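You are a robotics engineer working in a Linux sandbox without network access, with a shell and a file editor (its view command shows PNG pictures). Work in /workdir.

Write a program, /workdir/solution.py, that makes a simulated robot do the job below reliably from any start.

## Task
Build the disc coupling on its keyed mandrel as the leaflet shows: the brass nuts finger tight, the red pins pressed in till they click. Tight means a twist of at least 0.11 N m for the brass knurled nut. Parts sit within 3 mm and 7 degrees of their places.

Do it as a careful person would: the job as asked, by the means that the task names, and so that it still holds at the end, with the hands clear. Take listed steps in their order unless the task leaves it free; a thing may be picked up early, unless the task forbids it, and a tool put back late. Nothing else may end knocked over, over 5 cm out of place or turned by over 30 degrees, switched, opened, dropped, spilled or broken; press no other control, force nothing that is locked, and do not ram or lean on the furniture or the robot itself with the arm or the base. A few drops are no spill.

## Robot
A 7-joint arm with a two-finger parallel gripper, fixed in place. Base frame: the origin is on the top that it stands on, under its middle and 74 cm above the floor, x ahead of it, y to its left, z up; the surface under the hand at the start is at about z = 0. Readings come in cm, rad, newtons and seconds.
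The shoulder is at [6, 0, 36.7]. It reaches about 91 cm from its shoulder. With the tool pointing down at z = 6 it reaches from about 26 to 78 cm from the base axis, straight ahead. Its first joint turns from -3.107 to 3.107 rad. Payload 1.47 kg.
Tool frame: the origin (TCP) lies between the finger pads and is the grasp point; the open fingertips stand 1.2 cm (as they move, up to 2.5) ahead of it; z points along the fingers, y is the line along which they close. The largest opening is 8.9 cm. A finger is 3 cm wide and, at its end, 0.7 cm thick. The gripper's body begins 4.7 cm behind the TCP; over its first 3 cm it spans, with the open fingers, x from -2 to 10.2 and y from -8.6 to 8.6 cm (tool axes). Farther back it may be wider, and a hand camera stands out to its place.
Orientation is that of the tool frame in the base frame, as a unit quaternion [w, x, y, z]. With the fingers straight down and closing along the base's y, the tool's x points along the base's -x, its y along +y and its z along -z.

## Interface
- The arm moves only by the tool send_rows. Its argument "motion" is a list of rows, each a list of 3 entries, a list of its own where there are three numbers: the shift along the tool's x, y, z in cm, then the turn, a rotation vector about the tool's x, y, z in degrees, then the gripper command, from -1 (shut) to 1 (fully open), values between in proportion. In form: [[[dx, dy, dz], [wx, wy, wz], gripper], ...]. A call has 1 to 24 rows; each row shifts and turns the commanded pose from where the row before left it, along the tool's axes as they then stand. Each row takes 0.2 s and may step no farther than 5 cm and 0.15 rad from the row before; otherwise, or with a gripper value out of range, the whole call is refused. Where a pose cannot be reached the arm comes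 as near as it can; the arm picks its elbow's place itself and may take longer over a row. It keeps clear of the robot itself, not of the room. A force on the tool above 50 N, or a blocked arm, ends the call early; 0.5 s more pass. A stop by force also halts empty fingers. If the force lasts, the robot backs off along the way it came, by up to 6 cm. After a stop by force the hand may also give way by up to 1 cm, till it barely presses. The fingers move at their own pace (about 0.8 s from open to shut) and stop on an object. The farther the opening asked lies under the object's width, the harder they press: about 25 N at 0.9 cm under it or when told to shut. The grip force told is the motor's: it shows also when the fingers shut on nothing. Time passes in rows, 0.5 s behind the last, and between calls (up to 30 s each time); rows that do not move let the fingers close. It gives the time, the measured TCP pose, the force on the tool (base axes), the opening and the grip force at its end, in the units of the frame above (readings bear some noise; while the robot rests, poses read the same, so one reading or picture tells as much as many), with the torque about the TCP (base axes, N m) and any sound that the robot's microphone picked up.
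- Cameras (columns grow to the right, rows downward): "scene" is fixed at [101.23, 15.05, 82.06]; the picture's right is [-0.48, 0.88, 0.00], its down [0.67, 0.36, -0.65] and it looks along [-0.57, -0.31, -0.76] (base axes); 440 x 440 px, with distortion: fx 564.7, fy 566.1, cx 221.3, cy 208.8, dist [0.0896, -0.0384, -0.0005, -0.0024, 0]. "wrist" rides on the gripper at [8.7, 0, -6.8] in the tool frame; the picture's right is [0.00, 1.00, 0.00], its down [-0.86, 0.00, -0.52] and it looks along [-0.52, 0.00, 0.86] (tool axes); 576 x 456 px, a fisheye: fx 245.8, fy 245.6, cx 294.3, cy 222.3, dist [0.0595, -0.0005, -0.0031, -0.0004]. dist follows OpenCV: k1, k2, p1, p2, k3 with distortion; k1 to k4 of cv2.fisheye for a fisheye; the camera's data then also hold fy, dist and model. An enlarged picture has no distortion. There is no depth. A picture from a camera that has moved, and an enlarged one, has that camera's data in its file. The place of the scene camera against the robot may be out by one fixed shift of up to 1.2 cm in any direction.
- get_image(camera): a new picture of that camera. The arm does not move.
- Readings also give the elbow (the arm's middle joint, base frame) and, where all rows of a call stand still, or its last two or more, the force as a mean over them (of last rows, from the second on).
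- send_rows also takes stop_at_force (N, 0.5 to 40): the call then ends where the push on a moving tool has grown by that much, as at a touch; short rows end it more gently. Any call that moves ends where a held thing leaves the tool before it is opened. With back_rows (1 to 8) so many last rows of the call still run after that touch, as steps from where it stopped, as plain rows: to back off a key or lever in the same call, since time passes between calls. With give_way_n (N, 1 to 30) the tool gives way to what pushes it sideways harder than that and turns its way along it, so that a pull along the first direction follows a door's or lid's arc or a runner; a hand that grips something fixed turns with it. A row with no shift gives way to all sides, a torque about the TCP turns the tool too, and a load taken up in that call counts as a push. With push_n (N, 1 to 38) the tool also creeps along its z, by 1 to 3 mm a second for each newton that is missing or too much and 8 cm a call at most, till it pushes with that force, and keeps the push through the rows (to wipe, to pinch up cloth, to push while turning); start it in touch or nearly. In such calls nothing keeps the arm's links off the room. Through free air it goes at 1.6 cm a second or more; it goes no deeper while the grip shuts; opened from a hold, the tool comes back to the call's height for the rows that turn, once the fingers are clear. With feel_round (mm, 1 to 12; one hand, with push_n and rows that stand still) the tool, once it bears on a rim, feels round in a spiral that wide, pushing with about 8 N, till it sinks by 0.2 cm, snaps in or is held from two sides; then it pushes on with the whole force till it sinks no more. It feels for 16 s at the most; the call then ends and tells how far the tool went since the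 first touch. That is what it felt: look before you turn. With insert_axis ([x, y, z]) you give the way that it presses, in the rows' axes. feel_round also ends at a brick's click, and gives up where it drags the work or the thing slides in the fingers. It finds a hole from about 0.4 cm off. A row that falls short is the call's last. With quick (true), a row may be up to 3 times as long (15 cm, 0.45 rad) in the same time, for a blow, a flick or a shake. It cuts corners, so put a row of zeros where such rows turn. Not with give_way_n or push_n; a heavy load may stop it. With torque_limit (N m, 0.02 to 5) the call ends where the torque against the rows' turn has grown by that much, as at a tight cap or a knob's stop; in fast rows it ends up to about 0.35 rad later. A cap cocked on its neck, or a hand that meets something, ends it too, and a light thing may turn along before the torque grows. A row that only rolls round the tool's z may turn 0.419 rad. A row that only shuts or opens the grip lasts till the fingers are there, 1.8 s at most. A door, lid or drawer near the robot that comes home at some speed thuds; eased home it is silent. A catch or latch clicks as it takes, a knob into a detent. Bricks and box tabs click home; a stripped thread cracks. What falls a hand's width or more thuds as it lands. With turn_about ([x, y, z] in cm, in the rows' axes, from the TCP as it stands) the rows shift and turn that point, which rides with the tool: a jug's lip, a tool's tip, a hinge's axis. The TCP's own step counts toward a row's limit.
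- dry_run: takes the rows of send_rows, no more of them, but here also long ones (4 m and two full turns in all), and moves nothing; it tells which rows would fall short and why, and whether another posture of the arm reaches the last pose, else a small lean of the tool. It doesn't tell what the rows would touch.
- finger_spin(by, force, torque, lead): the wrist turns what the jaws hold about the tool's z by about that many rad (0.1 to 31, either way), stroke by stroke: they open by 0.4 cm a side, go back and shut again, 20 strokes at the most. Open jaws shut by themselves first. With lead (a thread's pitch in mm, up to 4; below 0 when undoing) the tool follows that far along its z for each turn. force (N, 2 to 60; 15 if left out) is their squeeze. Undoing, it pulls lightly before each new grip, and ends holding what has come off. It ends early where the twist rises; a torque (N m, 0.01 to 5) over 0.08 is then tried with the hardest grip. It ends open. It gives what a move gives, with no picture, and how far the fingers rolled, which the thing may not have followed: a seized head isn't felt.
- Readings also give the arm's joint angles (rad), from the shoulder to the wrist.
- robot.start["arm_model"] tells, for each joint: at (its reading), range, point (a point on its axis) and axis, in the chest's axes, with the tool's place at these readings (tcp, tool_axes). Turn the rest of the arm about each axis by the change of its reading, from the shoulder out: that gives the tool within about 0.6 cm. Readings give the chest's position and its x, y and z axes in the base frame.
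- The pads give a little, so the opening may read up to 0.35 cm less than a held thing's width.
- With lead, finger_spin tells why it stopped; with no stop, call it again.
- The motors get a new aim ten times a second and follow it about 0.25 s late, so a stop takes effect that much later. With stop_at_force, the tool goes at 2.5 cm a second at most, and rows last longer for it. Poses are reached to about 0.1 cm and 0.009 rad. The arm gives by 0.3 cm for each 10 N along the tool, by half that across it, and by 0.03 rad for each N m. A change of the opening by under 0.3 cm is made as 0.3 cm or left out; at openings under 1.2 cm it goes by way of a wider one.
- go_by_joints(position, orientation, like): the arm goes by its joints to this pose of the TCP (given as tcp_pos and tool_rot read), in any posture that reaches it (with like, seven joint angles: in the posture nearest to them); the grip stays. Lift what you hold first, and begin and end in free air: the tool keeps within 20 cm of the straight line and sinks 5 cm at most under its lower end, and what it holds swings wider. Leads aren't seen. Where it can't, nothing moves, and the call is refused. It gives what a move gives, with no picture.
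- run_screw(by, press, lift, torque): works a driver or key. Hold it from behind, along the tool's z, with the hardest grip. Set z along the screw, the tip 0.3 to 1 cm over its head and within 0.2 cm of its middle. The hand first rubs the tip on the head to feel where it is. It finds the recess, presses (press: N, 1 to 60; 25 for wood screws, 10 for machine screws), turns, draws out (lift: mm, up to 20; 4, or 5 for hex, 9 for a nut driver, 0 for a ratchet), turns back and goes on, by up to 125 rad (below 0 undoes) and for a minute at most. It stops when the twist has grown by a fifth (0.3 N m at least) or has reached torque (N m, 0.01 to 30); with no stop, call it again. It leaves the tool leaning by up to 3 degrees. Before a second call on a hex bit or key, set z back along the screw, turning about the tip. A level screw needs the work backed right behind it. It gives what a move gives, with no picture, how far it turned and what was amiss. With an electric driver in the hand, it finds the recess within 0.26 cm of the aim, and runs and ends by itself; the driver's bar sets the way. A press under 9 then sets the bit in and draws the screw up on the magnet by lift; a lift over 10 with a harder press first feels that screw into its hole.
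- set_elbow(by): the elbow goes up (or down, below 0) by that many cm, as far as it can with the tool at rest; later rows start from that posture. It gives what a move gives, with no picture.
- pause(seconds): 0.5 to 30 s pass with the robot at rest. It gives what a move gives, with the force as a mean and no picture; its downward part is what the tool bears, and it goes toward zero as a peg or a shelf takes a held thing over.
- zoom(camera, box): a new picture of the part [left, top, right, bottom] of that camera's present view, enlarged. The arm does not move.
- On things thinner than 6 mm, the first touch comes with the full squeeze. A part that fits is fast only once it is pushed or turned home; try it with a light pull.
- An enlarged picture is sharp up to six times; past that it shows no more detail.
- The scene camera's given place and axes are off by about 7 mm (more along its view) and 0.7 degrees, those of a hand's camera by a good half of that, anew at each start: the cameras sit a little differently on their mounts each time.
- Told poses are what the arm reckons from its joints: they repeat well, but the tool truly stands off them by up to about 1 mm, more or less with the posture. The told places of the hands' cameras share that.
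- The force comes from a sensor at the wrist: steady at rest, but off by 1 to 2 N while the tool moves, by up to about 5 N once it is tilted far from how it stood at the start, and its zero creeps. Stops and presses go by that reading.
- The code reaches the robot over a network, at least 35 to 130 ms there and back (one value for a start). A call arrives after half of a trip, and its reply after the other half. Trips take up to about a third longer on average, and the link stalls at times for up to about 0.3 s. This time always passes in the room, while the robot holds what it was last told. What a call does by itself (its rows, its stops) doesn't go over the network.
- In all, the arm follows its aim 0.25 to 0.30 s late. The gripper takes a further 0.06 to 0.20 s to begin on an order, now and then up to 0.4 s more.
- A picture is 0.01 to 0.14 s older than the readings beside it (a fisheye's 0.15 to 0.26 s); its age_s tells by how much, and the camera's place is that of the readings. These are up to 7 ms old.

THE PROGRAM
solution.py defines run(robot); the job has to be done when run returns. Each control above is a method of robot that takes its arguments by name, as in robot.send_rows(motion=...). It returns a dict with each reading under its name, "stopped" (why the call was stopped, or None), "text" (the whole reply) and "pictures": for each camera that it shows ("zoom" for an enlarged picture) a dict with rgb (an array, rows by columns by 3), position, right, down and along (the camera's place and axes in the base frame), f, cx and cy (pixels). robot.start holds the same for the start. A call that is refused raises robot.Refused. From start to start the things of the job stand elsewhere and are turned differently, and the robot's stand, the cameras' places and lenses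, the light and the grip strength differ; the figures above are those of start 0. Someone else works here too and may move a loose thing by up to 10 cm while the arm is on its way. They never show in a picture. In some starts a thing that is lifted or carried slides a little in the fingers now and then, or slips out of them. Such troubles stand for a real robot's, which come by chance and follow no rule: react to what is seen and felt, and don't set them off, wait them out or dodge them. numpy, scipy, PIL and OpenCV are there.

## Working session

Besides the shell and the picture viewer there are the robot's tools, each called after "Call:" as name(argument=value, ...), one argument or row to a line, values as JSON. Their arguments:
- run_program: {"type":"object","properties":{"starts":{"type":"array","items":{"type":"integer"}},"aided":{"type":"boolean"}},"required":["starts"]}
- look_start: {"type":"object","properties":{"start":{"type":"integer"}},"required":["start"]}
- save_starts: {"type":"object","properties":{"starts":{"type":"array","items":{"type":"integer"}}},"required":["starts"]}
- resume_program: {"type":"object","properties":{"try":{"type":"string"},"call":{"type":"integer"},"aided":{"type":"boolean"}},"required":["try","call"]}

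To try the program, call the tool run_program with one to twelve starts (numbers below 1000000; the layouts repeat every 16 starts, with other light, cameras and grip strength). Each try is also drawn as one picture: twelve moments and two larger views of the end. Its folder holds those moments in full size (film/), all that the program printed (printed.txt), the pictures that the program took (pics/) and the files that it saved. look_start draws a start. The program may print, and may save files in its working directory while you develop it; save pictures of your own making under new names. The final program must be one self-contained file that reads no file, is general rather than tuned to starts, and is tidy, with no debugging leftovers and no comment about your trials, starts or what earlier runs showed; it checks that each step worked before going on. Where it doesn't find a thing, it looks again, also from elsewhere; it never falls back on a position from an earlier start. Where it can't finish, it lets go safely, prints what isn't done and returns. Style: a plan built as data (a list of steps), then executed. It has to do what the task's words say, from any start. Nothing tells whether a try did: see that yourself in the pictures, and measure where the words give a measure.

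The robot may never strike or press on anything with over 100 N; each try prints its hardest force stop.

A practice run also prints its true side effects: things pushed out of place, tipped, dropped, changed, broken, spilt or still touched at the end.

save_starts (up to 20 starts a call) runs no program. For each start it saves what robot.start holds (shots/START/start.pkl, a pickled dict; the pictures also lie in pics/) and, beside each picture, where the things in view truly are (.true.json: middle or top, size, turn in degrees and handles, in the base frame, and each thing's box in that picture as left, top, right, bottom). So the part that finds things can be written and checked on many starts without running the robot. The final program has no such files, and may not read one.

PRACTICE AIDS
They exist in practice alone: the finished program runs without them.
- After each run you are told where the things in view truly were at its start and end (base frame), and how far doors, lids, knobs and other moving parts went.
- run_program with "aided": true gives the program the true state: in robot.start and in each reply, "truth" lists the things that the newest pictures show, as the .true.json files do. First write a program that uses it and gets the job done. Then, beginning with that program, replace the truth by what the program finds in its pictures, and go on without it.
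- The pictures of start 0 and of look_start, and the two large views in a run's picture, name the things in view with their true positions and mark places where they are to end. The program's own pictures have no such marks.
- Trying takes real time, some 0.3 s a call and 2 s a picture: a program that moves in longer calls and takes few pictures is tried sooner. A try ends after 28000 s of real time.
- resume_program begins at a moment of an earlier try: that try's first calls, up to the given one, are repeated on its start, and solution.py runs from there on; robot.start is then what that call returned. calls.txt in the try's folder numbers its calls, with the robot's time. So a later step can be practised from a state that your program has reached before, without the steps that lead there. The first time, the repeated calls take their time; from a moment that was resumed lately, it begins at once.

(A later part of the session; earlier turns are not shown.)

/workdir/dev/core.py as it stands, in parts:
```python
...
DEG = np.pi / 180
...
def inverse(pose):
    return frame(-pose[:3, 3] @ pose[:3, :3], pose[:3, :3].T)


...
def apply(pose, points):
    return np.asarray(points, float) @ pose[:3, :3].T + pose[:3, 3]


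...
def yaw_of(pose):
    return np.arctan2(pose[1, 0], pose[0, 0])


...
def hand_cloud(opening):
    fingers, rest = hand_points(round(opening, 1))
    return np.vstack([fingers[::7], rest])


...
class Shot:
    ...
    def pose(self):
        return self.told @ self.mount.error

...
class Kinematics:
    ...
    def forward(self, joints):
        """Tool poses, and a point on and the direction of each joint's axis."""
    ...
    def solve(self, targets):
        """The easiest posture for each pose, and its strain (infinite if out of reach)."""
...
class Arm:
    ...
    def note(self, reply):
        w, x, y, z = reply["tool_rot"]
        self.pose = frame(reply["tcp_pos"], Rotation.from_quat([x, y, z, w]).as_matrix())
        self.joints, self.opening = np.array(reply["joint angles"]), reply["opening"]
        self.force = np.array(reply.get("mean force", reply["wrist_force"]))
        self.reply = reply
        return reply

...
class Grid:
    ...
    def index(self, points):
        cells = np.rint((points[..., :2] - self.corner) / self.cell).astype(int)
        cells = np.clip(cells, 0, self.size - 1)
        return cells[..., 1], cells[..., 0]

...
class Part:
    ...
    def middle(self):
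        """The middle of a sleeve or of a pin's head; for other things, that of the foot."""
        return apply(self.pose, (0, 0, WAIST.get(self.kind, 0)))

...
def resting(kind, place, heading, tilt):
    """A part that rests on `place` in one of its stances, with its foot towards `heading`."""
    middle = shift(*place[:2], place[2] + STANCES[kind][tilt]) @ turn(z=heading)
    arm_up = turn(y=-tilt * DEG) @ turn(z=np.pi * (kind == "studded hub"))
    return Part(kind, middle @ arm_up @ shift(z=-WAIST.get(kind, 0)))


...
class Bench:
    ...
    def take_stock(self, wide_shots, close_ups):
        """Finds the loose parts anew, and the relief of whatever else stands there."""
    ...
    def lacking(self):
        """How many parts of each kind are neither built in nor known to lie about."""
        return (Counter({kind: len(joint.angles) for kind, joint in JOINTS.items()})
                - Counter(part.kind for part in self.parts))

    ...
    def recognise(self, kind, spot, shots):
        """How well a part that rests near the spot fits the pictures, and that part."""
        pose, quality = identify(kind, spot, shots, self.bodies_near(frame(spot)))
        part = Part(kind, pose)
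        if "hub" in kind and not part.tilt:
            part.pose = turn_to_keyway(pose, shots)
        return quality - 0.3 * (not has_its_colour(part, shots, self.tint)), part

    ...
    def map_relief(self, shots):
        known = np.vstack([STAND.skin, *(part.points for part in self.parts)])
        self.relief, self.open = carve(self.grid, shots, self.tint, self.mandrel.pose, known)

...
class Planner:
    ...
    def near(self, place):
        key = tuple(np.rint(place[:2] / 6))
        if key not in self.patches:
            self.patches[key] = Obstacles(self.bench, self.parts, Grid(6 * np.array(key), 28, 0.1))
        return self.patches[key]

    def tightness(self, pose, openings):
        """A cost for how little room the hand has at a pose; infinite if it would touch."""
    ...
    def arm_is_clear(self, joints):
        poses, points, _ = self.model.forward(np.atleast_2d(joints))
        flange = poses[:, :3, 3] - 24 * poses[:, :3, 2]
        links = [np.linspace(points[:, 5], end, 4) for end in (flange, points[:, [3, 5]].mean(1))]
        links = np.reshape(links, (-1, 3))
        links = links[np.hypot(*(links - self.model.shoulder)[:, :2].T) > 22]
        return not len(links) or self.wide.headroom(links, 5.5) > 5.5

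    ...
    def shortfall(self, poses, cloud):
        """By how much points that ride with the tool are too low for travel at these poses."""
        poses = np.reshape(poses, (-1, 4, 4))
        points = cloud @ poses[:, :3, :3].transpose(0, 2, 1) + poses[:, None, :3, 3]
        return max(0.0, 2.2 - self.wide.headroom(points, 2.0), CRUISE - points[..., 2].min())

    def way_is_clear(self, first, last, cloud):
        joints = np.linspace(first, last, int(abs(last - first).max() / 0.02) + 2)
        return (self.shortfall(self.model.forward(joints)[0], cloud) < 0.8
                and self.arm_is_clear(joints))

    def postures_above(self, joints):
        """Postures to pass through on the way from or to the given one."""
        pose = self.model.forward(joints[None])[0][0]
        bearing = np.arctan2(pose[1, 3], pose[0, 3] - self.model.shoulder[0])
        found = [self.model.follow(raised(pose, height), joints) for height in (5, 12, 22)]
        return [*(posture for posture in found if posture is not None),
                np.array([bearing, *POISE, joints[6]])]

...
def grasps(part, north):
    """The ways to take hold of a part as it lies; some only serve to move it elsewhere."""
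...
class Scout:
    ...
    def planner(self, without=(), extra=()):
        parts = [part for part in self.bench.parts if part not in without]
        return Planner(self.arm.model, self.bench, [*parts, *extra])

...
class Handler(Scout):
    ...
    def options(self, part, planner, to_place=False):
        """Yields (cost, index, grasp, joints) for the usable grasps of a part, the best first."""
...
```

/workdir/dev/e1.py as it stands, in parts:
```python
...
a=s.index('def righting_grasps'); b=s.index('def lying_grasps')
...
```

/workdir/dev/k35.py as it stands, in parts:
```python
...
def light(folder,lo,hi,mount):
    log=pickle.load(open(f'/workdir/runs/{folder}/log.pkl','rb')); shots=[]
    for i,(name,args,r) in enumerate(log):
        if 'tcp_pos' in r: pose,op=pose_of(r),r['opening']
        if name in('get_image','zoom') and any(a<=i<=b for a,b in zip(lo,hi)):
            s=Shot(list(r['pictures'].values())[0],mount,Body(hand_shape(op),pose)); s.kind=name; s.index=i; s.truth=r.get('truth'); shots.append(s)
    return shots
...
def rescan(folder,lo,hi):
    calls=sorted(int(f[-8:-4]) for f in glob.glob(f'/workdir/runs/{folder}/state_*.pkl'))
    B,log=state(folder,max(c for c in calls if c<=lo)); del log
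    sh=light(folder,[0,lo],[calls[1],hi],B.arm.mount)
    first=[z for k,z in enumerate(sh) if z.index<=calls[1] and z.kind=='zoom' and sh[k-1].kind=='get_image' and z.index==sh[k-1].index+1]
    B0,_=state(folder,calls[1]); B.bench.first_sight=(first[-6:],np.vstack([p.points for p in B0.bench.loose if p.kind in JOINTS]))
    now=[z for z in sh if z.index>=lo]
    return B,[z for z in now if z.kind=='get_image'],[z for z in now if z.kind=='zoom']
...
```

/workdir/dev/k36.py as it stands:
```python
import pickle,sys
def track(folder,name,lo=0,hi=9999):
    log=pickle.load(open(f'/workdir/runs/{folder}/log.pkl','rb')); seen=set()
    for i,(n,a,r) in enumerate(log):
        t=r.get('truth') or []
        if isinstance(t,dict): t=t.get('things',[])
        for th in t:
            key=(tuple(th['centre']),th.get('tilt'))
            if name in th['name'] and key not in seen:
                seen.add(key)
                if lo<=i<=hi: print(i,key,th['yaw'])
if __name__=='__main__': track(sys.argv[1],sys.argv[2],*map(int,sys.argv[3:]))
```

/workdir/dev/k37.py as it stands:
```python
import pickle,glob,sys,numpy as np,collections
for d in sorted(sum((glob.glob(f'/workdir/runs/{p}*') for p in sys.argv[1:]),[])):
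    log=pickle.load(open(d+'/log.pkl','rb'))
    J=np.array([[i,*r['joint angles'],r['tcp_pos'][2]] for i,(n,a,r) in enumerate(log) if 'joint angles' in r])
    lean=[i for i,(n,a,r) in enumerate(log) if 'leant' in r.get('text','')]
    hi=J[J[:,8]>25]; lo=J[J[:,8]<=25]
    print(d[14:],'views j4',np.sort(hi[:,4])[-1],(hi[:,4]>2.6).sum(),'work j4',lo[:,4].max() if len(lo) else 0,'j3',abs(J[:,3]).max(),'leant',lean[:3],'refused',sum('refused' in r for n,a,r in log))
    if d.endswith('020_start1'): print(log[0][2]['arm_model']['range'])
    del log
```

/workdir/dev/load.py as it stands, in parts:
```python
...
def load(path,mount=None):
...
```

```bash
cd /workdir/dev; cat harness.py; cat t10.py; cat k35.py; cat k21.py; cat mk.sh; cat fm.py; cat lg.py; python k37.py 021
```

```text
# ---- development harness (not part of the final program)
import pickle as _pickle, time as _time, traceback as _traceback, os as _os
_STATE = {"robot": None, "n": 0}


def trace(*items, shot=None, body=None, builder=None):
    calls = len(_STATE["robot"].log) - 1
    def show(v):
        if isinstance(v, np.ndarray):
            return "[" + " ".join(f"{x:.3f}" if len(v) == 6 and k > 2 else f"{x:.2f}" for k, x in enumerate(v)) + "]"
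        return f"{v:.2f}" if isinstance(v, float) else str(v).replace("\n", " | ")
    _STATE["lines"].append(f"{calls} " + " ".join(map(show, items)))
    open("trace.txt", "a").write(_STATE["lines"][-1] + "\n")
    if shot is not None:
        im = (shot.rgb * 255).astype(np.uint8).copy()
        for p in shot.project(apply(body.pose, shot.visible_edges(body)[:, :3])):
            cv2.circle(im, (int(p[0] * 16), int(p[1] * 16)), 16, (255, 0, 255), -1, cv2.LINE_AA, 4)
        cv2.imwrite(f"fit_{calls:04d}_{items[0]}.jpg", im[..., ::-1])
    if builder is not None:
        b = builder.bench
        _pickle.dump(dict(mount=builder.arm.mount.error, plate=b.mandrel.pose, corner=b.grid.corner, tint=b.tint, relief=b.relief.astype(np.float16), open=b.open,
                          built=[(p.kind, p.pose, p.slot) for p in b.built], loose=[(p.kind, p.pose, p.slot) for p in b.loose], grip=builder.arm.grip, step=items[1]),
                     open(f"state_{calls:04d}.pkl", "wb"))


class _Logged:
    def __init__(self, robot):
        self._robot, self.start, self.Refused, self.log = robot, robot.start, robot.Refused, []
        self.log.append(("start", {}, robot.start))

    def __getattr__(self, name):
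        def call(**arguments):
            try:
                reply = getattr(self._robot, name)(**arguments)
            except self._robot.Refused as refusal:
                self.log.append((name, arguments, {"refused": str(refusal)}))
                trace("REFUSED", name, refusal)
                raise
            self.log.append((name, arguments, reply))
            if reply.get("heard"):
                trace("HEARD", reply["heard"])
            if reply.get("stopped") and "as much as was asked" not in reply["stopped"]:
                trace("STOPPED", name, reply["stopped"], reply["tcp_pos"], reply["opening"])
            return reply
        return call


def _harness(main):
    def run(robot):
        logged = _Logged(robot)
        _STATE.update(robot=logged, lines=[])
        began = _time.process_time()
        try:
            main(logged)
        except Exception:
            print(_traceback.format_exc()[-1500:])
        print("cpu", round(_time.process_time() - began, 1), "calls", len(logged.log))
        _pickle.dump(logged.log, open("log.pkl", "wb"))
    return run


def _resumed(robot, folder, call):
    """A builder in the state saved at `call` of an earlier try, with the arm where it is now."""
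    now = robot.start
    robot.start = _pickle.load(open(f"/workdir/runs/{folder}/log.pkl", "rb"))[0][2]
    state = _pickle.load(open(f"/workdir/runs/{folder}/state_{call:04d}.pkl", "rb"))
    builder = Builder(robot)
    builder.arm.note(robot.pause(seconds=0.5))
    builder.arm.aimed, builder.arm.grip, builder.arm.mount.error = builder.arm.pose, state["grip"], state["mount"]
    b = builder.bench = Bench(state["plate"])
    b.grid.corner, b.tint, b.relief, b.open = state["corner"], state["tint"], state["relief"].astype(np.float32), state["open"]
    b.built, b.loose = [Part(*p) for p in state["built"]], [Part(*p) for p in state["loose"]]
    return builder, [s.name for s in PLAN].index(state["step"])


_run, run = run, _harness(run)


_pick, _dropped = Handler.pick, set()


def _clumsy(self, part, index, joints):
    staged = part.slot is not None
    _pick(self, part, index, joints)
    key = part.kind, sum(p.kind == part.kind for p in self.bench.built)
    if not staged and key not in _dropped and any(p.kind == JOINTS[part.kind].base for p in self.bench.parts if p not in self.bench.loose):
        _dropped.add(key)
        arm = self.arm
        way = self.bench.mandrel.middle - arm.pose[:3, 3]
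        way = 2.5 * way[:2] / np.hypot(*way[:2]) * (len(_dropped) % 2)
        rows = arm.rows(arm.pose, shift(*way, 2) @ arm.pose @ turn(y=0.1), 1.0)
        wide = float(np.clip(2 * (arm.opening + 0.5) / MAX_OPENING - 1, -1, 1))
        with suppress(Refusal):
            arm.command("send_rows", motion=[[a, w, wide] for a, w, _ in rows])
        arm.aimed = arm.pose
        arm.settle()
        arm.jaws(0)
        trace("DROPPED", part.kind, (arm.pose @ self.held)[:3, 3])
        self.check_grip()


Handler.pick = _clumsy
from k21 import *
import time,sys,re
def light(folder,lo,hi,mount):
    log=pickle.load(open(f'/workdir/runs/{folder}/log.pkl','rb')); shots=[]
    for i,(name,args,r) in enumerate(log):
        if 'tcp_pos' in r: pose,op=pose_of(r),r['opening']
        if name in('get_image','zoom') and any(a<=i<=b for a,b in zip(lo,hi)):
            s=Shot(list(r['pictures'].values())[0],mount,Body(hand_shape(op),pose)); s.kind=name; s.index=i; s.truth=r.get('truth'); shots.append(s)
    return shots
def things(z):
    t=z.truth or []; return t.get('things',[]) if isinstance(t,dict) else t
def rescan(folder,lo,hi):
    calls=sorted(int(f[-8:-4]) for f in glob.glob(f'/workdir/runs/{folder}/state_*.pkl'))
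    B,log=state(folder,max(c for c in calls if c<=lo)); del log
    sh=light(folder,[0,lo],[calls[1],hi],B.arm.mount)
    first=[z for k,z in enumerate(sh) if z.index<=calls[1] and z.kind=='zoom' and sh[k-1].kind=='get_image' and z.index==sh[k-1].index+1]
    B0,_=state(folder,calls[1]); B.bench.first_sight=(first[-6:],np.vstack([p.points for p in B0.bench.loose if p.kind in JOINTS]))
    now=[z for z in sh if z.index>=lo]
    return B,[z for z in now if z.kind=='get_image'],[z for z in now if z.kind=='zoom']
def one(job):
    B,wide,close=rescan(*job); out=[]
    core.trace=lambda *a,**k:out.append(str(a))
    t=time.time(); B.bench.take_stock(wide,close)
    hub=[p for p in B.bench.loose if p.kind=='studded hub']
    out.append(f'{job} {time.time()-t:.0f}s lacking {dict(B.bench.lacking())} {[(p.tilt,p.middle.round(1)) for p in hub]}')
    for p in hub:
        out.append(str([(round(c,2),i) for c,i,h,j in islice(B.options(p,B.planner([p])),5)]))
    ims=[overlay(z,[hub[0].body]) for z in facing(close,hub[0].middle)[:1]] if hub else []
    return '\n'.join(out),ims
if __name__=='__main__':
  from multiprocessing import Pool
  cv2.setNumThreads(1); ims=[]
  for l,i in Pool(2).imap(one,[('019_start1',65,92),('019_start2',138,175),('019_start3',91,127),('019_start5',66,98)]): print(l,flush=True); ims+=i
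  save('a.png',ims,2)
from load import *
import types
core.trace=lambda *a,**k:None
def state(folder,call):
    log=pickle.load(open(f'/workdir/runs/{folder}/log.pkl','rb'))
    st=pickle.load(open(f'/workdir/runs/{folder}/state_{call:04d}.pkl','rb'))
    r=types.SimpleNamespace(start=log[0][2])
    B=Builder(r); B.arm.mount.error=st['mount']
    b=B.bench=Bench(st['plate']); b.grid.corner,b.tint,b.relief,b.open=st['corner'],st['tint'],st['relief'].astype(np.float32),st['open']
    b.built,b.loose=[Part(*p) for p in st['built']],[Part(*p) for p in st['loose']]
    return B,log
if __name__=='__main__':
    B,log=state('014_start14',45)
    part=min(B.bench.loose,key=lambda p:np.linalg.norm(p.middle-[45.23,-23.47,.86]))
    B.bench.loose=[p for p in B.bench.loose if p is part or p.kind!='red pin']
    for c,i,h,j in islice(B.options(part,B.planner([part])),4): print(round(c,2),h.width,h.opening,h.pose[:3,:].round(2).tolist())
    c,i,h,j=next(B.options(part,B.planner([part])))
    B.arm.note(log[106][2]); B.load,B.hold,B.held=part,h,inverse(h.pose)@part.pose; B.bench.loose.remove(part)
    P=B.planner()
    print(P.free_spots(B.arm.pose[:3,3]))
    tool = frame(rotation=h.pose[:3, :3])
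    middle = apply(tool @ B.held, (0, 0, WAIST.get(part.kind, 0)))
    tool = shift(*-middle[:2], 0.1 - apply(tool, B.riders())[:, 2].min()) @ tool
    print(tool, B.arm.opening)
    for w in (3.2,3.8):
        print(w,apply(tool,hand_points(w)[0])[:,2].min(), apply(tool@B.held,part.shape.skin)[:,2].min())
    print(len(list(B.parking(P))))
#!/bin/sh
cd /workdir && cat src/[a-z]_*.py dev/harness.py $1 > solution.py && python -c "import solution" && rm -rf __pycache__
import sys,glob,cv2,numpy as np
ims=[]
for a in sys.argv[2:]:
    if a[0]=='r': d=glob.glob(f'/workdir/runs/{a[1:]}')[0]; continue
    for f in sorted(glob.glob(f'{d}/fit_{int(a.split(":")[0]):04d}_{(a.split(":")+[""])[1]}*.jpg')):
        im=cv2.resize(cv2.imread(f),(400,400),interpolation=cv2.INTER_AREA); cv2.putText(im,f.split('/')[-1][4:-4],(4,16),0,.55,(0,255,255),1); ims.append(im)
n=4
while len(ims)%n: ims.append(np.zeros_like(ims[0]))
cv2.imwrite('/workdir/pics/'+sys.argv[1],np.vstack([np.hstack(ims[k:k+n]) for k in range(0,len(ims),n)]))
import pickle,sys,re,glob
d=glob.glob(f'/workdir/runs/{sys.argv[1]}*')[0]
log=pickle.load(open(d+'/log.pkl','rb'))
SKIP=('tool_rot','joint angles','elbow','chest','joints allow','wrist_force','time_s','tcp_pos','wrist_torque','opening','grasp_force','mean force')
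def idx(a):
    if '-' in a: x,y=map(int,a.split('-')); return range(x,y+1)
    if a.isdigit(): return [int(a)]
    return [i for i,l in enumerate(log) if l[0]==a]
for a in sys.argv[2:]:
  for i in idx(a):
    n,args,r=log[i]
    ar={k:(len(v) if k=='motion' else v) for k,v in args.items() if k not in('position','orientation','like','camera','box')}
    extra=[l for l in r.get('text','').split('\n') if not l.startswith(SKIP) and n not in('zoom','get_image')]
    print(i,n,ar,r.get('time_s'),r.get('tcp_pos'),r.get('mean force',r.get('wrist_force')),r.get('wrist_torque'),r.get('opening'),' | '.join(extra)[:330],r.get('refused',''))
021_start10 views j4 2.492 0 work j4 2.934 j3 1.131 leant [] refused 0
021_start12 views j4 2.859 1 work j4 3.161 j3 0.712 leant [] refused 0
021_start13 views j4 2.496 0 work j4 3.046 j3 1.138 leant [] refused 0
021_start8 views j4 2.492 0 work j4 2.868 j3 0.276 leant [] refused 0
```

```bash
cd /workdir/dev; grep -n "flex ring" ../runs/021_start8/trace.txt | head -8 | cut -c1-200; ls ../runs/021_start8/ | grep -v -E "^fit|^state" ; python fm.py b.png r021_start8 555 593 631 710 r021_start13 454 459 604 612; python lg.py 021_start10 554-568
```

```text
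119:433 STEP fit the flex ring
120:433 fetch flex ring 0 0.15
121:438 pinpoint flex ring 0.59 [-0.03 0.03 0.01] 0 0
124:443 SETBACK the fingers did not close on the flex ring
126:473 fetch flex ring 0 0.60
127:478 pinpoint flex ring 0.56 [-0.03 0.03 0.01] 0 0
130:483 SETBACK the fingers did not close on the flex ring
132:511 fetch flex ring 0 0.71
calls.txt
film
film.png
log.pkl
pics
printed.txt
solution.py
trace.txt
554 zoom {} None None None None None  
555 dry_run {'motion': 2} None None None None None every row is in reach 
556 send_rows {'motion': 19, 'stop_at_force': 4} 1051.0 [70.54, -31.13, 3.55] [-0.3, -0.2, 0.1] [0.03, -0.04, 0.01] 2.52  
557 send_rows {'motion': 2, 'stop_at_force': 4} 1052.0 [70.58, -31.14, 3.14] [-0.2, -0.1, 0.4] [0.01, -0.04, 0.0] 2.52  
558 send_rows {'motion': 1} 1053.3 [70.56, -31.13, 3.07] [-0.41, -0.26, -0.03] [0.01, -0.07, 0.0] 1.6  
559 send_rows {'motion': 5} 1055.0 [70.54, -31.21, 4.3] [-0.2, -0.3, -0.7] [0.05, -0.03, 0.01] 1.6  
560 send_rows {'motion': 9} 1057.6 [70.52, -31.24, 12.74] [-0.3, -0.4, -0.4] [0.06, -0.03, 0.02] 1.6  
561 pause {'seconds': 0.5} 1058.8 [70.51, -31.23, 12.7] [-0.29, -0.35, -0.38] [0.04, -0.07, 0.01] 1.6  
562 pause {'seconds': 0.5} 1063.0 [70.51, -31.23, 12.71] [-0.28, -0.33, -0.42] [0.06, -0.05, 0.01] 1.6  
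563 pause {'seconds': 0.5} 1067.2 [70.51, -31.23, 12.71] [-0.34, -0.33, -0.38] [0.07, -0.05, 0.01] 1.6  
564 pause {'seconds': 0.5} 1071.6 [70.51, -31.23, 12.71] [-0.31, -0.27, -0.45] [0.04, -0.05, 0.01] 1.6  
565 pause {'seconds': 0.5} 1076.6 [70.51, -31.23, 12.71] [-0.28, -0.24, -0.41] [0.04, -0.07, 0.01] 1.6  
566 pause {'seconds': 0.5} 1081.1 [70.51, -31.23, 12.71] [-0.24, -0.19, -0.43] [0.04, -0.06, 0.01] 1.6  
567 pause {'seconds': 0.5} 1085.8 [70.51, -31.24, 12.71] [-0.2, -0.21, -0.46] [0.01, 0.01, 0.01] 1.6  
568 pause {'seconds': 0.5} 1090.4 [70.51, -31.23, 12.71] [-0.19, -0.18, -0.43] [0.03, -0.03, 0.01] 1.6  
```

View /workdir/pics/b.png

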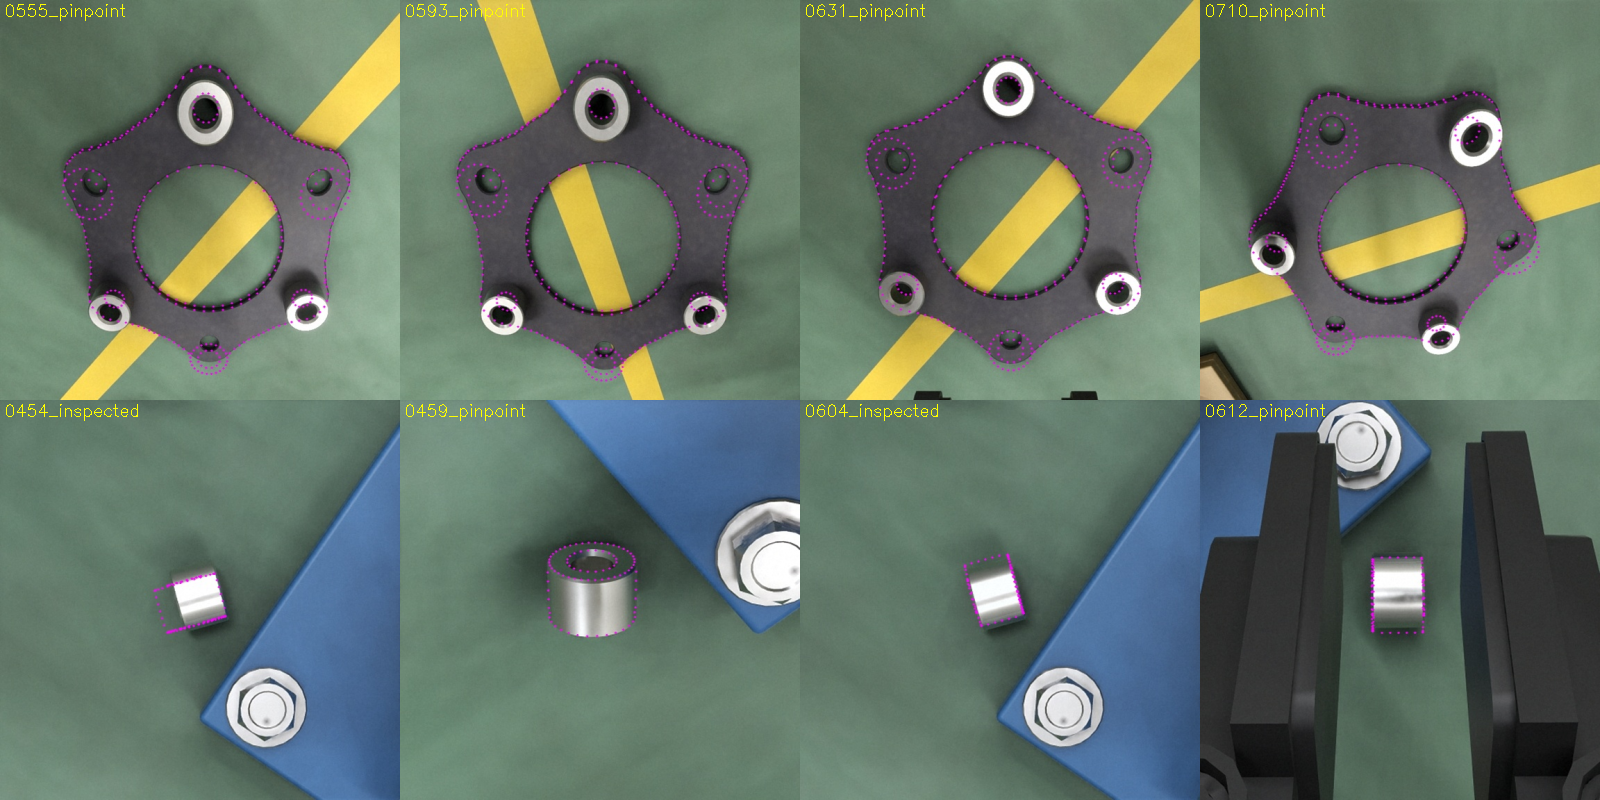

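```bash
cd /workdir/dev; cat load.py | head -40; cat > k41.py <<'E'
from k35 import *
B,wide,close=rescan('021_start10',515,543)
B.bench.take_stock(wide,close)
print(dict(B.bench.lacking()),[(p.kind,p.middle.round(1)) for p in B.bench.loose])
log=pickle.load(open('/workdir/runs/021_start10/log.pkl','rb'))
r=log[561][2]; B.arm.note(r); print(B.arm.joints,B.arm.pose.round(2))
nut=min(B.bench.loose,key=lambda p:np.linalg.norm(p.middle-[70.9,-31,.8])); B.bench.loose.remove(nut)
P=B.planner(); cloud=hand_cloud(1.6)
print('short',P.shortfall(B.arm.pose,cloud), P.shortfall(B.arm.model.forward(B.arm.joints[None])[0],cloud),'clear',P.arm_is_clear(B.arm.joints))
for j in P.postures_above(B.arm.joints): print(j.round(2),P.arm_is_clear(j),P.way_is_clear(B.arm.joints,j,cloud))
im=np.uint8(np.clip(B.bench.relief*9,0,255))[::-1]
cv2.imwrite('/workdir/pics/a.png',cv2.resize(im,None,fx=3,fy=3,interpolation=0)); print(B.bench.grid.corner)
E
python k41.py
```

```text
import glob, pickle, subprocess, os
import numpy as np
src=''.join(open(f).read() for f in sorted(glob.glob('/workdir/src/[a-z]_*.py')))
open('/workdir/dev/core.py','w').write(src)
from core import *
import core
def pose_of(r):
    w,x,y,z=r['tool_rot']; return frame(r['tcp_pos'],Rotation.from_quat([x,y,z,w]).as_matrix())
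def load(path,mount=None):
    log=pickle.load(open(path+'/log.pkl','rb'))
    mount=mount or Mount(); shots=[]; truth={}
    for i,(name,args,r) in enumerate(log):
        if 'tcp_pos' in r: pose,op=pose_of(r),r['opening']
        if name in('get_image','zoom'):
            pic=list(r['pictures'].values())[0]
            s=Shot(pic,mount,Body(hand_shape(op),pose)); s.kind=name; s.index=i; s.truth=r.get('truth'); shots.append(s)
        t=r.get('truth') or []
        if isinstance(t,dict): t=t.get('things',[])
        for th in t: truth[(th['name'],tuple(np.round(th['centre'],0)))]=th
    return log,shots,list(truth.values()),mount
def survey_dir(s): return glob.glob(f'/workdir/runs/00[789]_start{s}')[0]
def save(name,ims,n=4,sc=1.0):
    ims=[np.clip(i*255,0,255).astype(np.uint8) if i.dtype!=np.uint8 else i for i in ims]
    ims=[np.dstack([i]*3) if i.ndim==2 else i for i in ims]
    if sc!=1: ims=[cv2.resize(i,None,fx=sc,fy=sc,interpolation=cv2.INTER_AREA if sc<1 else cv2.INTER_NEAREST) for i in ims]
    w=max(i.shape[1] for i in ims);h=max(i.shape[0] for i in ims)
    W=np.zeros((h*((len(ims)+n-1)//n),w*n,3),np.uint8)
    for k,i in enumerate(ims): W[(k//n)*h:(k//n)*h+i.shape[0],(k%n)*w:(k%n)*w+i.shape[1]]=i
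    cv2.imwrite('/workdir/pics/'+name,W[...,::-1])
def overlay(shot,bodies,others=(),im=None):
    im=(shot.rgb*255).astype(np.uint8).copy() if im is None else im
    for k,b in enumerate(bodies):
        e=shot.visible_edges(b,others)
        for p in shot.project(apply(b.pose,e[:,:3])):
            cv2.circle(im,(int(p[0]*16),int(p[1]*16)),14,[(255,0,255),(0,255,255),(255,128,0)][k%3],-1,cv2.LINE_AA,4)
    return im
{} [('red pin', array([ 35.4, -27.5,   0.7])), ('red pin', array([21.8, -7.5,  0.7])), ('red pin', array([ 22.8, -20. ,   0.7])), ('pin block', array([25.4,  6.3, -0. ])), ('nut block', array([ 59.2, -27.8,   0. ])), ('drilled hub', array([34. , -4.6, -0. ])), ('brass nut', array([ 70.6, -30.9,   0.8])), ('brass nut', array([ 39.4, -19.2,   0.8]))]
[-0.471  1.215  0.054  0.712 -0.056  1.218 -1.484] [[  0.5    0.87  -0.    70.51]
 [  0.87  -0.5    0.   -31.23]
 [ -0.    -0.    -1.    12.7 ]
 [  0.     0.     0.     1.  ]]
short 0.0 1.032644438432249 clear True
[-0.47  1.17  0.05  0.66 -0.05  1.32 -1.49] True False
[-0.45 -0.36  0.    2.42  0.    0.8  -1.48] True False
[-21.99452123 -75.33190376]
```

View /workdir/runs/021_start10/film.png

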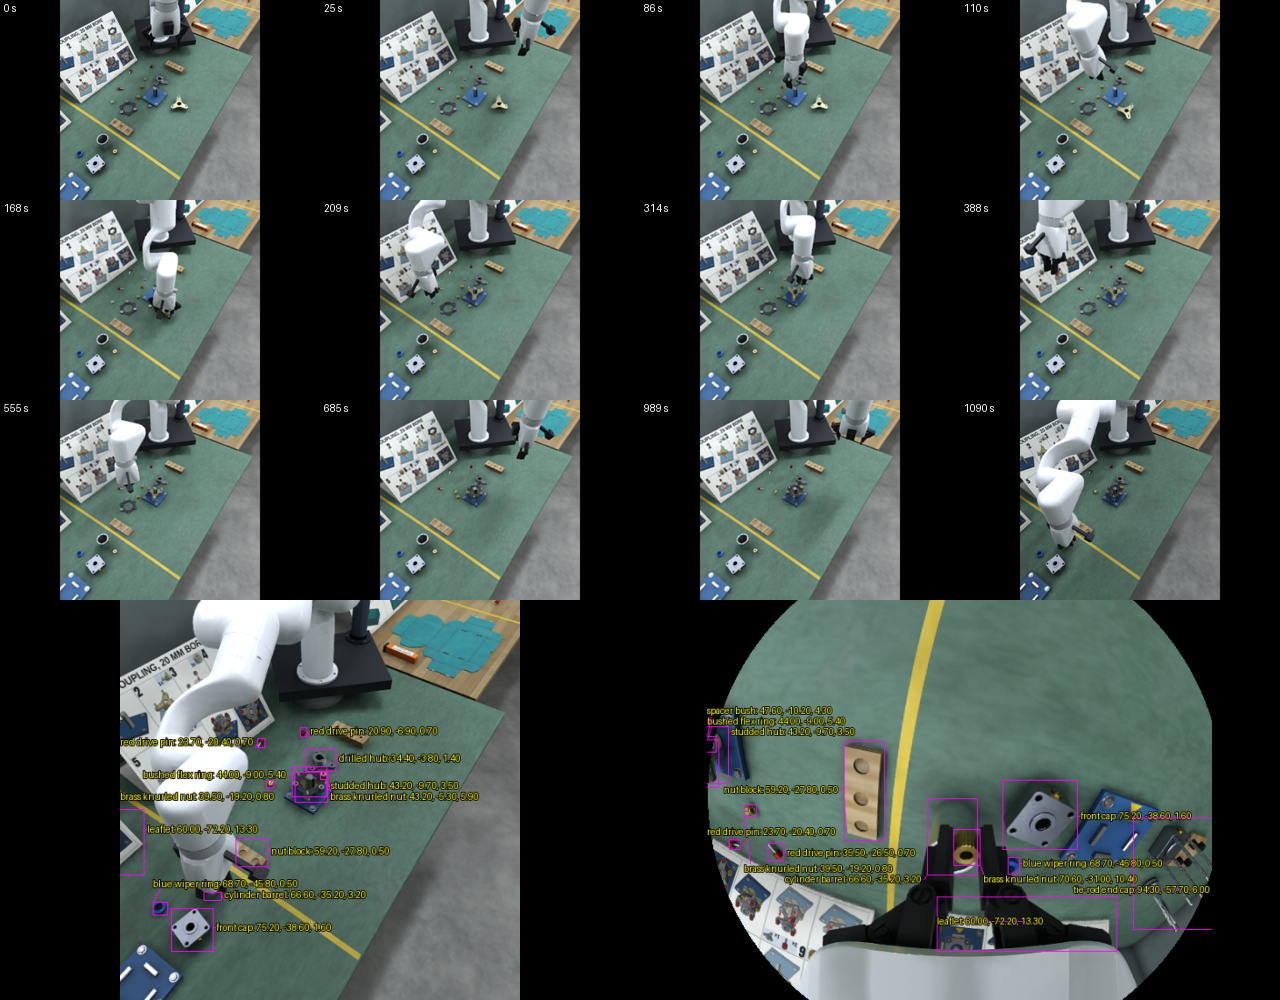

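```bash
cd /workdir/dev; grep -n -E "spacer|STEP" ../runs/021_start13/trace.txt | grep -v -E "poised|entered|lowered" | sed -E 's/looked again (\{[^}]*\}).*/looked again \1/' | cut -c1-140 | sed -n 1,40p; python k36.py 021_start13 spacer 420 622 | tail -8; cat k40.py
```

```text
1:0 STEP survey the bench
2:45 STEP make room round the mandrel
9:65 STEP fit the studded hub
33:140 STEP fit spacer bush 1
34:140 fetch spacer bush 0 2.25
35:146 pinpoint spacer bush 0.87 [-0.00 0.05 0.00] 0 0
39:156 DROPPED spacer bush [28.10 -19.00 8.49]
40:157 SETBACK the spacer bush has slipped out of the fingers
41:186 fallen spacer bush [(0.58, 90, [30.4, -20.5, 0.7]), (0.54, 90, [42.7, -23.8, 0.7])]
42:190 inspected spacer bush 0.65 90 [30.39 -20.43 0.70]
43:195 inspected spacer bush 0.66 90 [42.73 -23.94 1.70]
45:195 fetch spacer bush 0 2.40
46:202 pinpoint spacer bush 0.99 [-0.03 -0.04 0.00] 0 0
50:213 held spacer bush 0.87 [-0.07 -0.01 -0.02 -0.000 0.000 -0.001] 0.95 [0.01 -0.01 -0.09 -0.000 0.011 -0.001] 1.34
52:217 held spacer bush 0.95 [-0.01 -0.00 -0.01 0.000 -0.000 -0.000] 0.97 [0.00 -0.00 -0.02 0.000 0.000 -0.000] 1.34
58:226 sighting spacer bush 0.85 [-0.00 -0.01 0.00 -0.002 -0.005 -0.000] height 0.00
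59:226 STEP fit spacer bush 2
60:226 fetch spacer bush 1 2.52
61:230 pinpoint spacer bush 0.84 [0.03 0.05 -0.00] 0 0
65:240 DROPPED spacer bush [25.29 -18.68 8.51]
66:241 SETBACK the spacer bush has slipped out of the fingers
67:270 fallen spacer bush [(0.61, 90, [30.4, -20.5, 0.7])]
68:274 inspected spacer bush 0.64 90 [30.36 -20.55 0.70]
70:274 fetch spacer bush 1 2.26
71:279 pinpoint spacer bush 0.85 [-0.06 0.03 0.00] 0 0
75:291 held spacer bush 0.91 [-0.06 -0.00 -0.01 -0.001 0.001 -0.000] 0.94 [0.01 -0.00 -0.07 -0.001 0.010 -0.000] 1.41
77:295 held spacer bush 1.00 [0.05 0.01 -0.00 -0.000 0.002 0.000] 0.95 [0.01 0.01 0.03 -0.001 0.004 0.000] 1.41
83:304 sighting spacer bush 0.88 [0.02 0.01 0.02 -0.008 0.003 0.000] height 0.02
84:304 STEP fit spacer bush 3
85:304 SETBACK no spacer bush can be taken hold of
86:332 fallen spacer bush [(0.39, 90, [30.4, -20.5, 0.7]), (0.39, 90, [53.4, -24.5, 0.7]), (0.57, 90, [42.7, -23.8, 0.7])]
87:336 inspected spacer bush 0.67 90 [42.75 -23.95 1.70]
88:340 inspected spacer bush -0.02 90 [52.58 -24.11 0.70]
89:344 inspected spacer bush 0.64 90 [30.16 -20.36 0.70]
91:344 SETBACK no spacer bush can be taken hold of
92:371 fallen spacer bush [(0.34, 90, [30.4, -20.5, 0.7]), (0.32, 90, [43.0, -23.6, 0.7])]
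93:375 inspected spacer bush 0.65 90 [30.30 -20.13 0.70]
94:380 inspected spacer bush 0.68 90 [42.91 -23.75 1.70]
96:380 SETBACK no spacer bush can be taken hold of
97:409 fallen spacer bush [(0.37, 90, [30.4, -20.5, 0.7]), (0.37, 90, [53.4, -24.5, 0.7]), (-0.02, 90, [42.6, -24.0, 0.7])]
616 ((30.5, -20.2, 0.7), 90) -85.0
617 ((30.4, -20.2, 1.9), 90) -85.0
618 ((30.3, -20.1, 7.1), 90) -85.0
619 ((30.4, -20.1, 7.1), 90) -85.0
620 ((28.7, -20.3, 0.7), 90) -85.0
from k35 import *
B,log=state('020_start3',685); b=B.bench; d=pickle.load(open('/tmp/rel.pkl','rb')); b.relief,b.open,b.loose=d['relief'],d['open'],[Part(*p) for p in d['loose']]
nut=[p for p in b.loose if p.kind=='brass nut'][0]
P=B.planner([nut]); H=grasps(nut,yaw_of(b.mandrel.pose)); pl=b.mandrel.pose
O=P.near(nut.middle); res=[]
for k,h in enumerate(H):
    f,r=(apply(h.pose,np.vstack(c)) for c in zip(*(hand_points(round(w,1)) for w in (h.width,h.opening))))
    a,c=O.headroom(f,.2),O.headroom(r,.6); 
    w=r[(r[:,2]-O.grown[.6][O.grid.index(r)]).argmin()]
    res.append((min(a-.09,c-.6),k,round(a,1),round(c,1),(h.pose[:3,0]@pl[:3,:3]).round(2),(h.pose[:3,2]@pl[:3,:3]).round(2),apply(inverse(h.pose),w).round(1),h.cost))
for r in sorted(res,key=lambda r:-r[0])[:6]: print(*r)
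for r in res[-24:][:3]+res[-12:][:2]: print(*r)
loc=apply(inverse(pl),nut.middle)
for dy in (-4,0,4): print(b.relief[b.grid.index(apply(pl,[(loc[0]+x,loc[1]+dy,0) for x in np.arange(-12,1,.8)]))].round(1).tolist())
```

```bash
cd /workdir/dev; cat > k42.py <<'E'
from k35 import *
B,wide,close=rescan('021_start13',305,332)
b=B.bench
b.take_stock(wide,close)
sp=resting('spacer bush',np.array([30.3,-20.1,0]),0,90)
z=light('021_start13',[459],[459],B.arm.mount)
q,sp=b.recognise('spacer bush',np.array([30.3,-20.1,0]),z); print(q,sp.middle,sp.heading/DEG, apply(inverse(b.mandrel.pose),sp.middle), (sp.heading-yaw_of(b.mandrel.pose))/DEG)
b.loose.append(sp); b.map_relief(wide+close)
pickle.dump(dict(relief=b.relief,open=b.open,loose=[(p.kind,p.pose,p.slot) for p in b.loose]),open('/tmp/rel.pkl','wb'))
print([(p.kind,p.middle.round(1)) for p in b.parts])
P=B.planner([sp]); H=grasps(sp,yaw_of(b.mandrel.pose))
fin=[k for k,h in enumerate(H) if np.isfinite(h.cost)]
t=[k for k in fin if np.isfinite(P.tightness(H[k].pose,(H[k].width,H[k].opening)))]
print(len(H),len(fin),len(t))
if t:
  j,s=B.arm.model.solve([H[k].pose for k in t])
  for k,jj,ss in zip(t,j,s): print(k,H[k].width,H[k].opening,H[k].pose[:3,0].round(2),H[k].pose[:3,2].round(2),round(ss,2),jj.round(2))
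print([(round(c,2),i) for c,i,h,j in B.options(sp,P)])
O=P.near(sp.middle); im=np.uint8(np.clip(O.heights*25,0,255))[::-1].copy(); r,c=O.grid.index(sp.middle); cv2.circle(im,(int(c),int(O.grid.size-1-r)),7,128,1)
cv2.imwrite('/workdir/pics/a.png',im)
E
python k42.py
```

```text
0.793635904788971 [ 30.33499456 -20.19884174   0.70130176] -175.28169758705957 [-2.5399446   6.74848179  0.70130176] -220.26385894756115
[('mandrel', array([ 36.9, -23.2,   0. ])), ('studded hub', array([ 36.9, -23.2,   1. ])), ('spacer bush', array([ 34.2, -25.9,   4.3])), ('spacer bush', array([ 40.6, -24.2,   4.3])), ('red pin', array([ 15.7, -20.5,   0.7])), ('red pin', array([ 22.9, -26.5,   0.7])), ('red pin', array([ 53.4, -23.4,   0.7])), ('nut block', array([ 52.1, -41.9,   0. ])), ('pin block', array([18.1, -8. ,  0. ])), ('drilled hub', array([ 30.3, -10.5,   0. ])), ('flex ring', array([ 49. , -12.6,   0. ])), ('brass nut', array([ 47.6, -51.4,   0.8])), ('brass nut', array([ 33.9, -34.6,   0.8])), ('brass nut', array([ 61.2, -22.5,   0.8])), ('spacer bush', array([ 30.3, -20.2,   0.7]))]
672 280 0
[]
```

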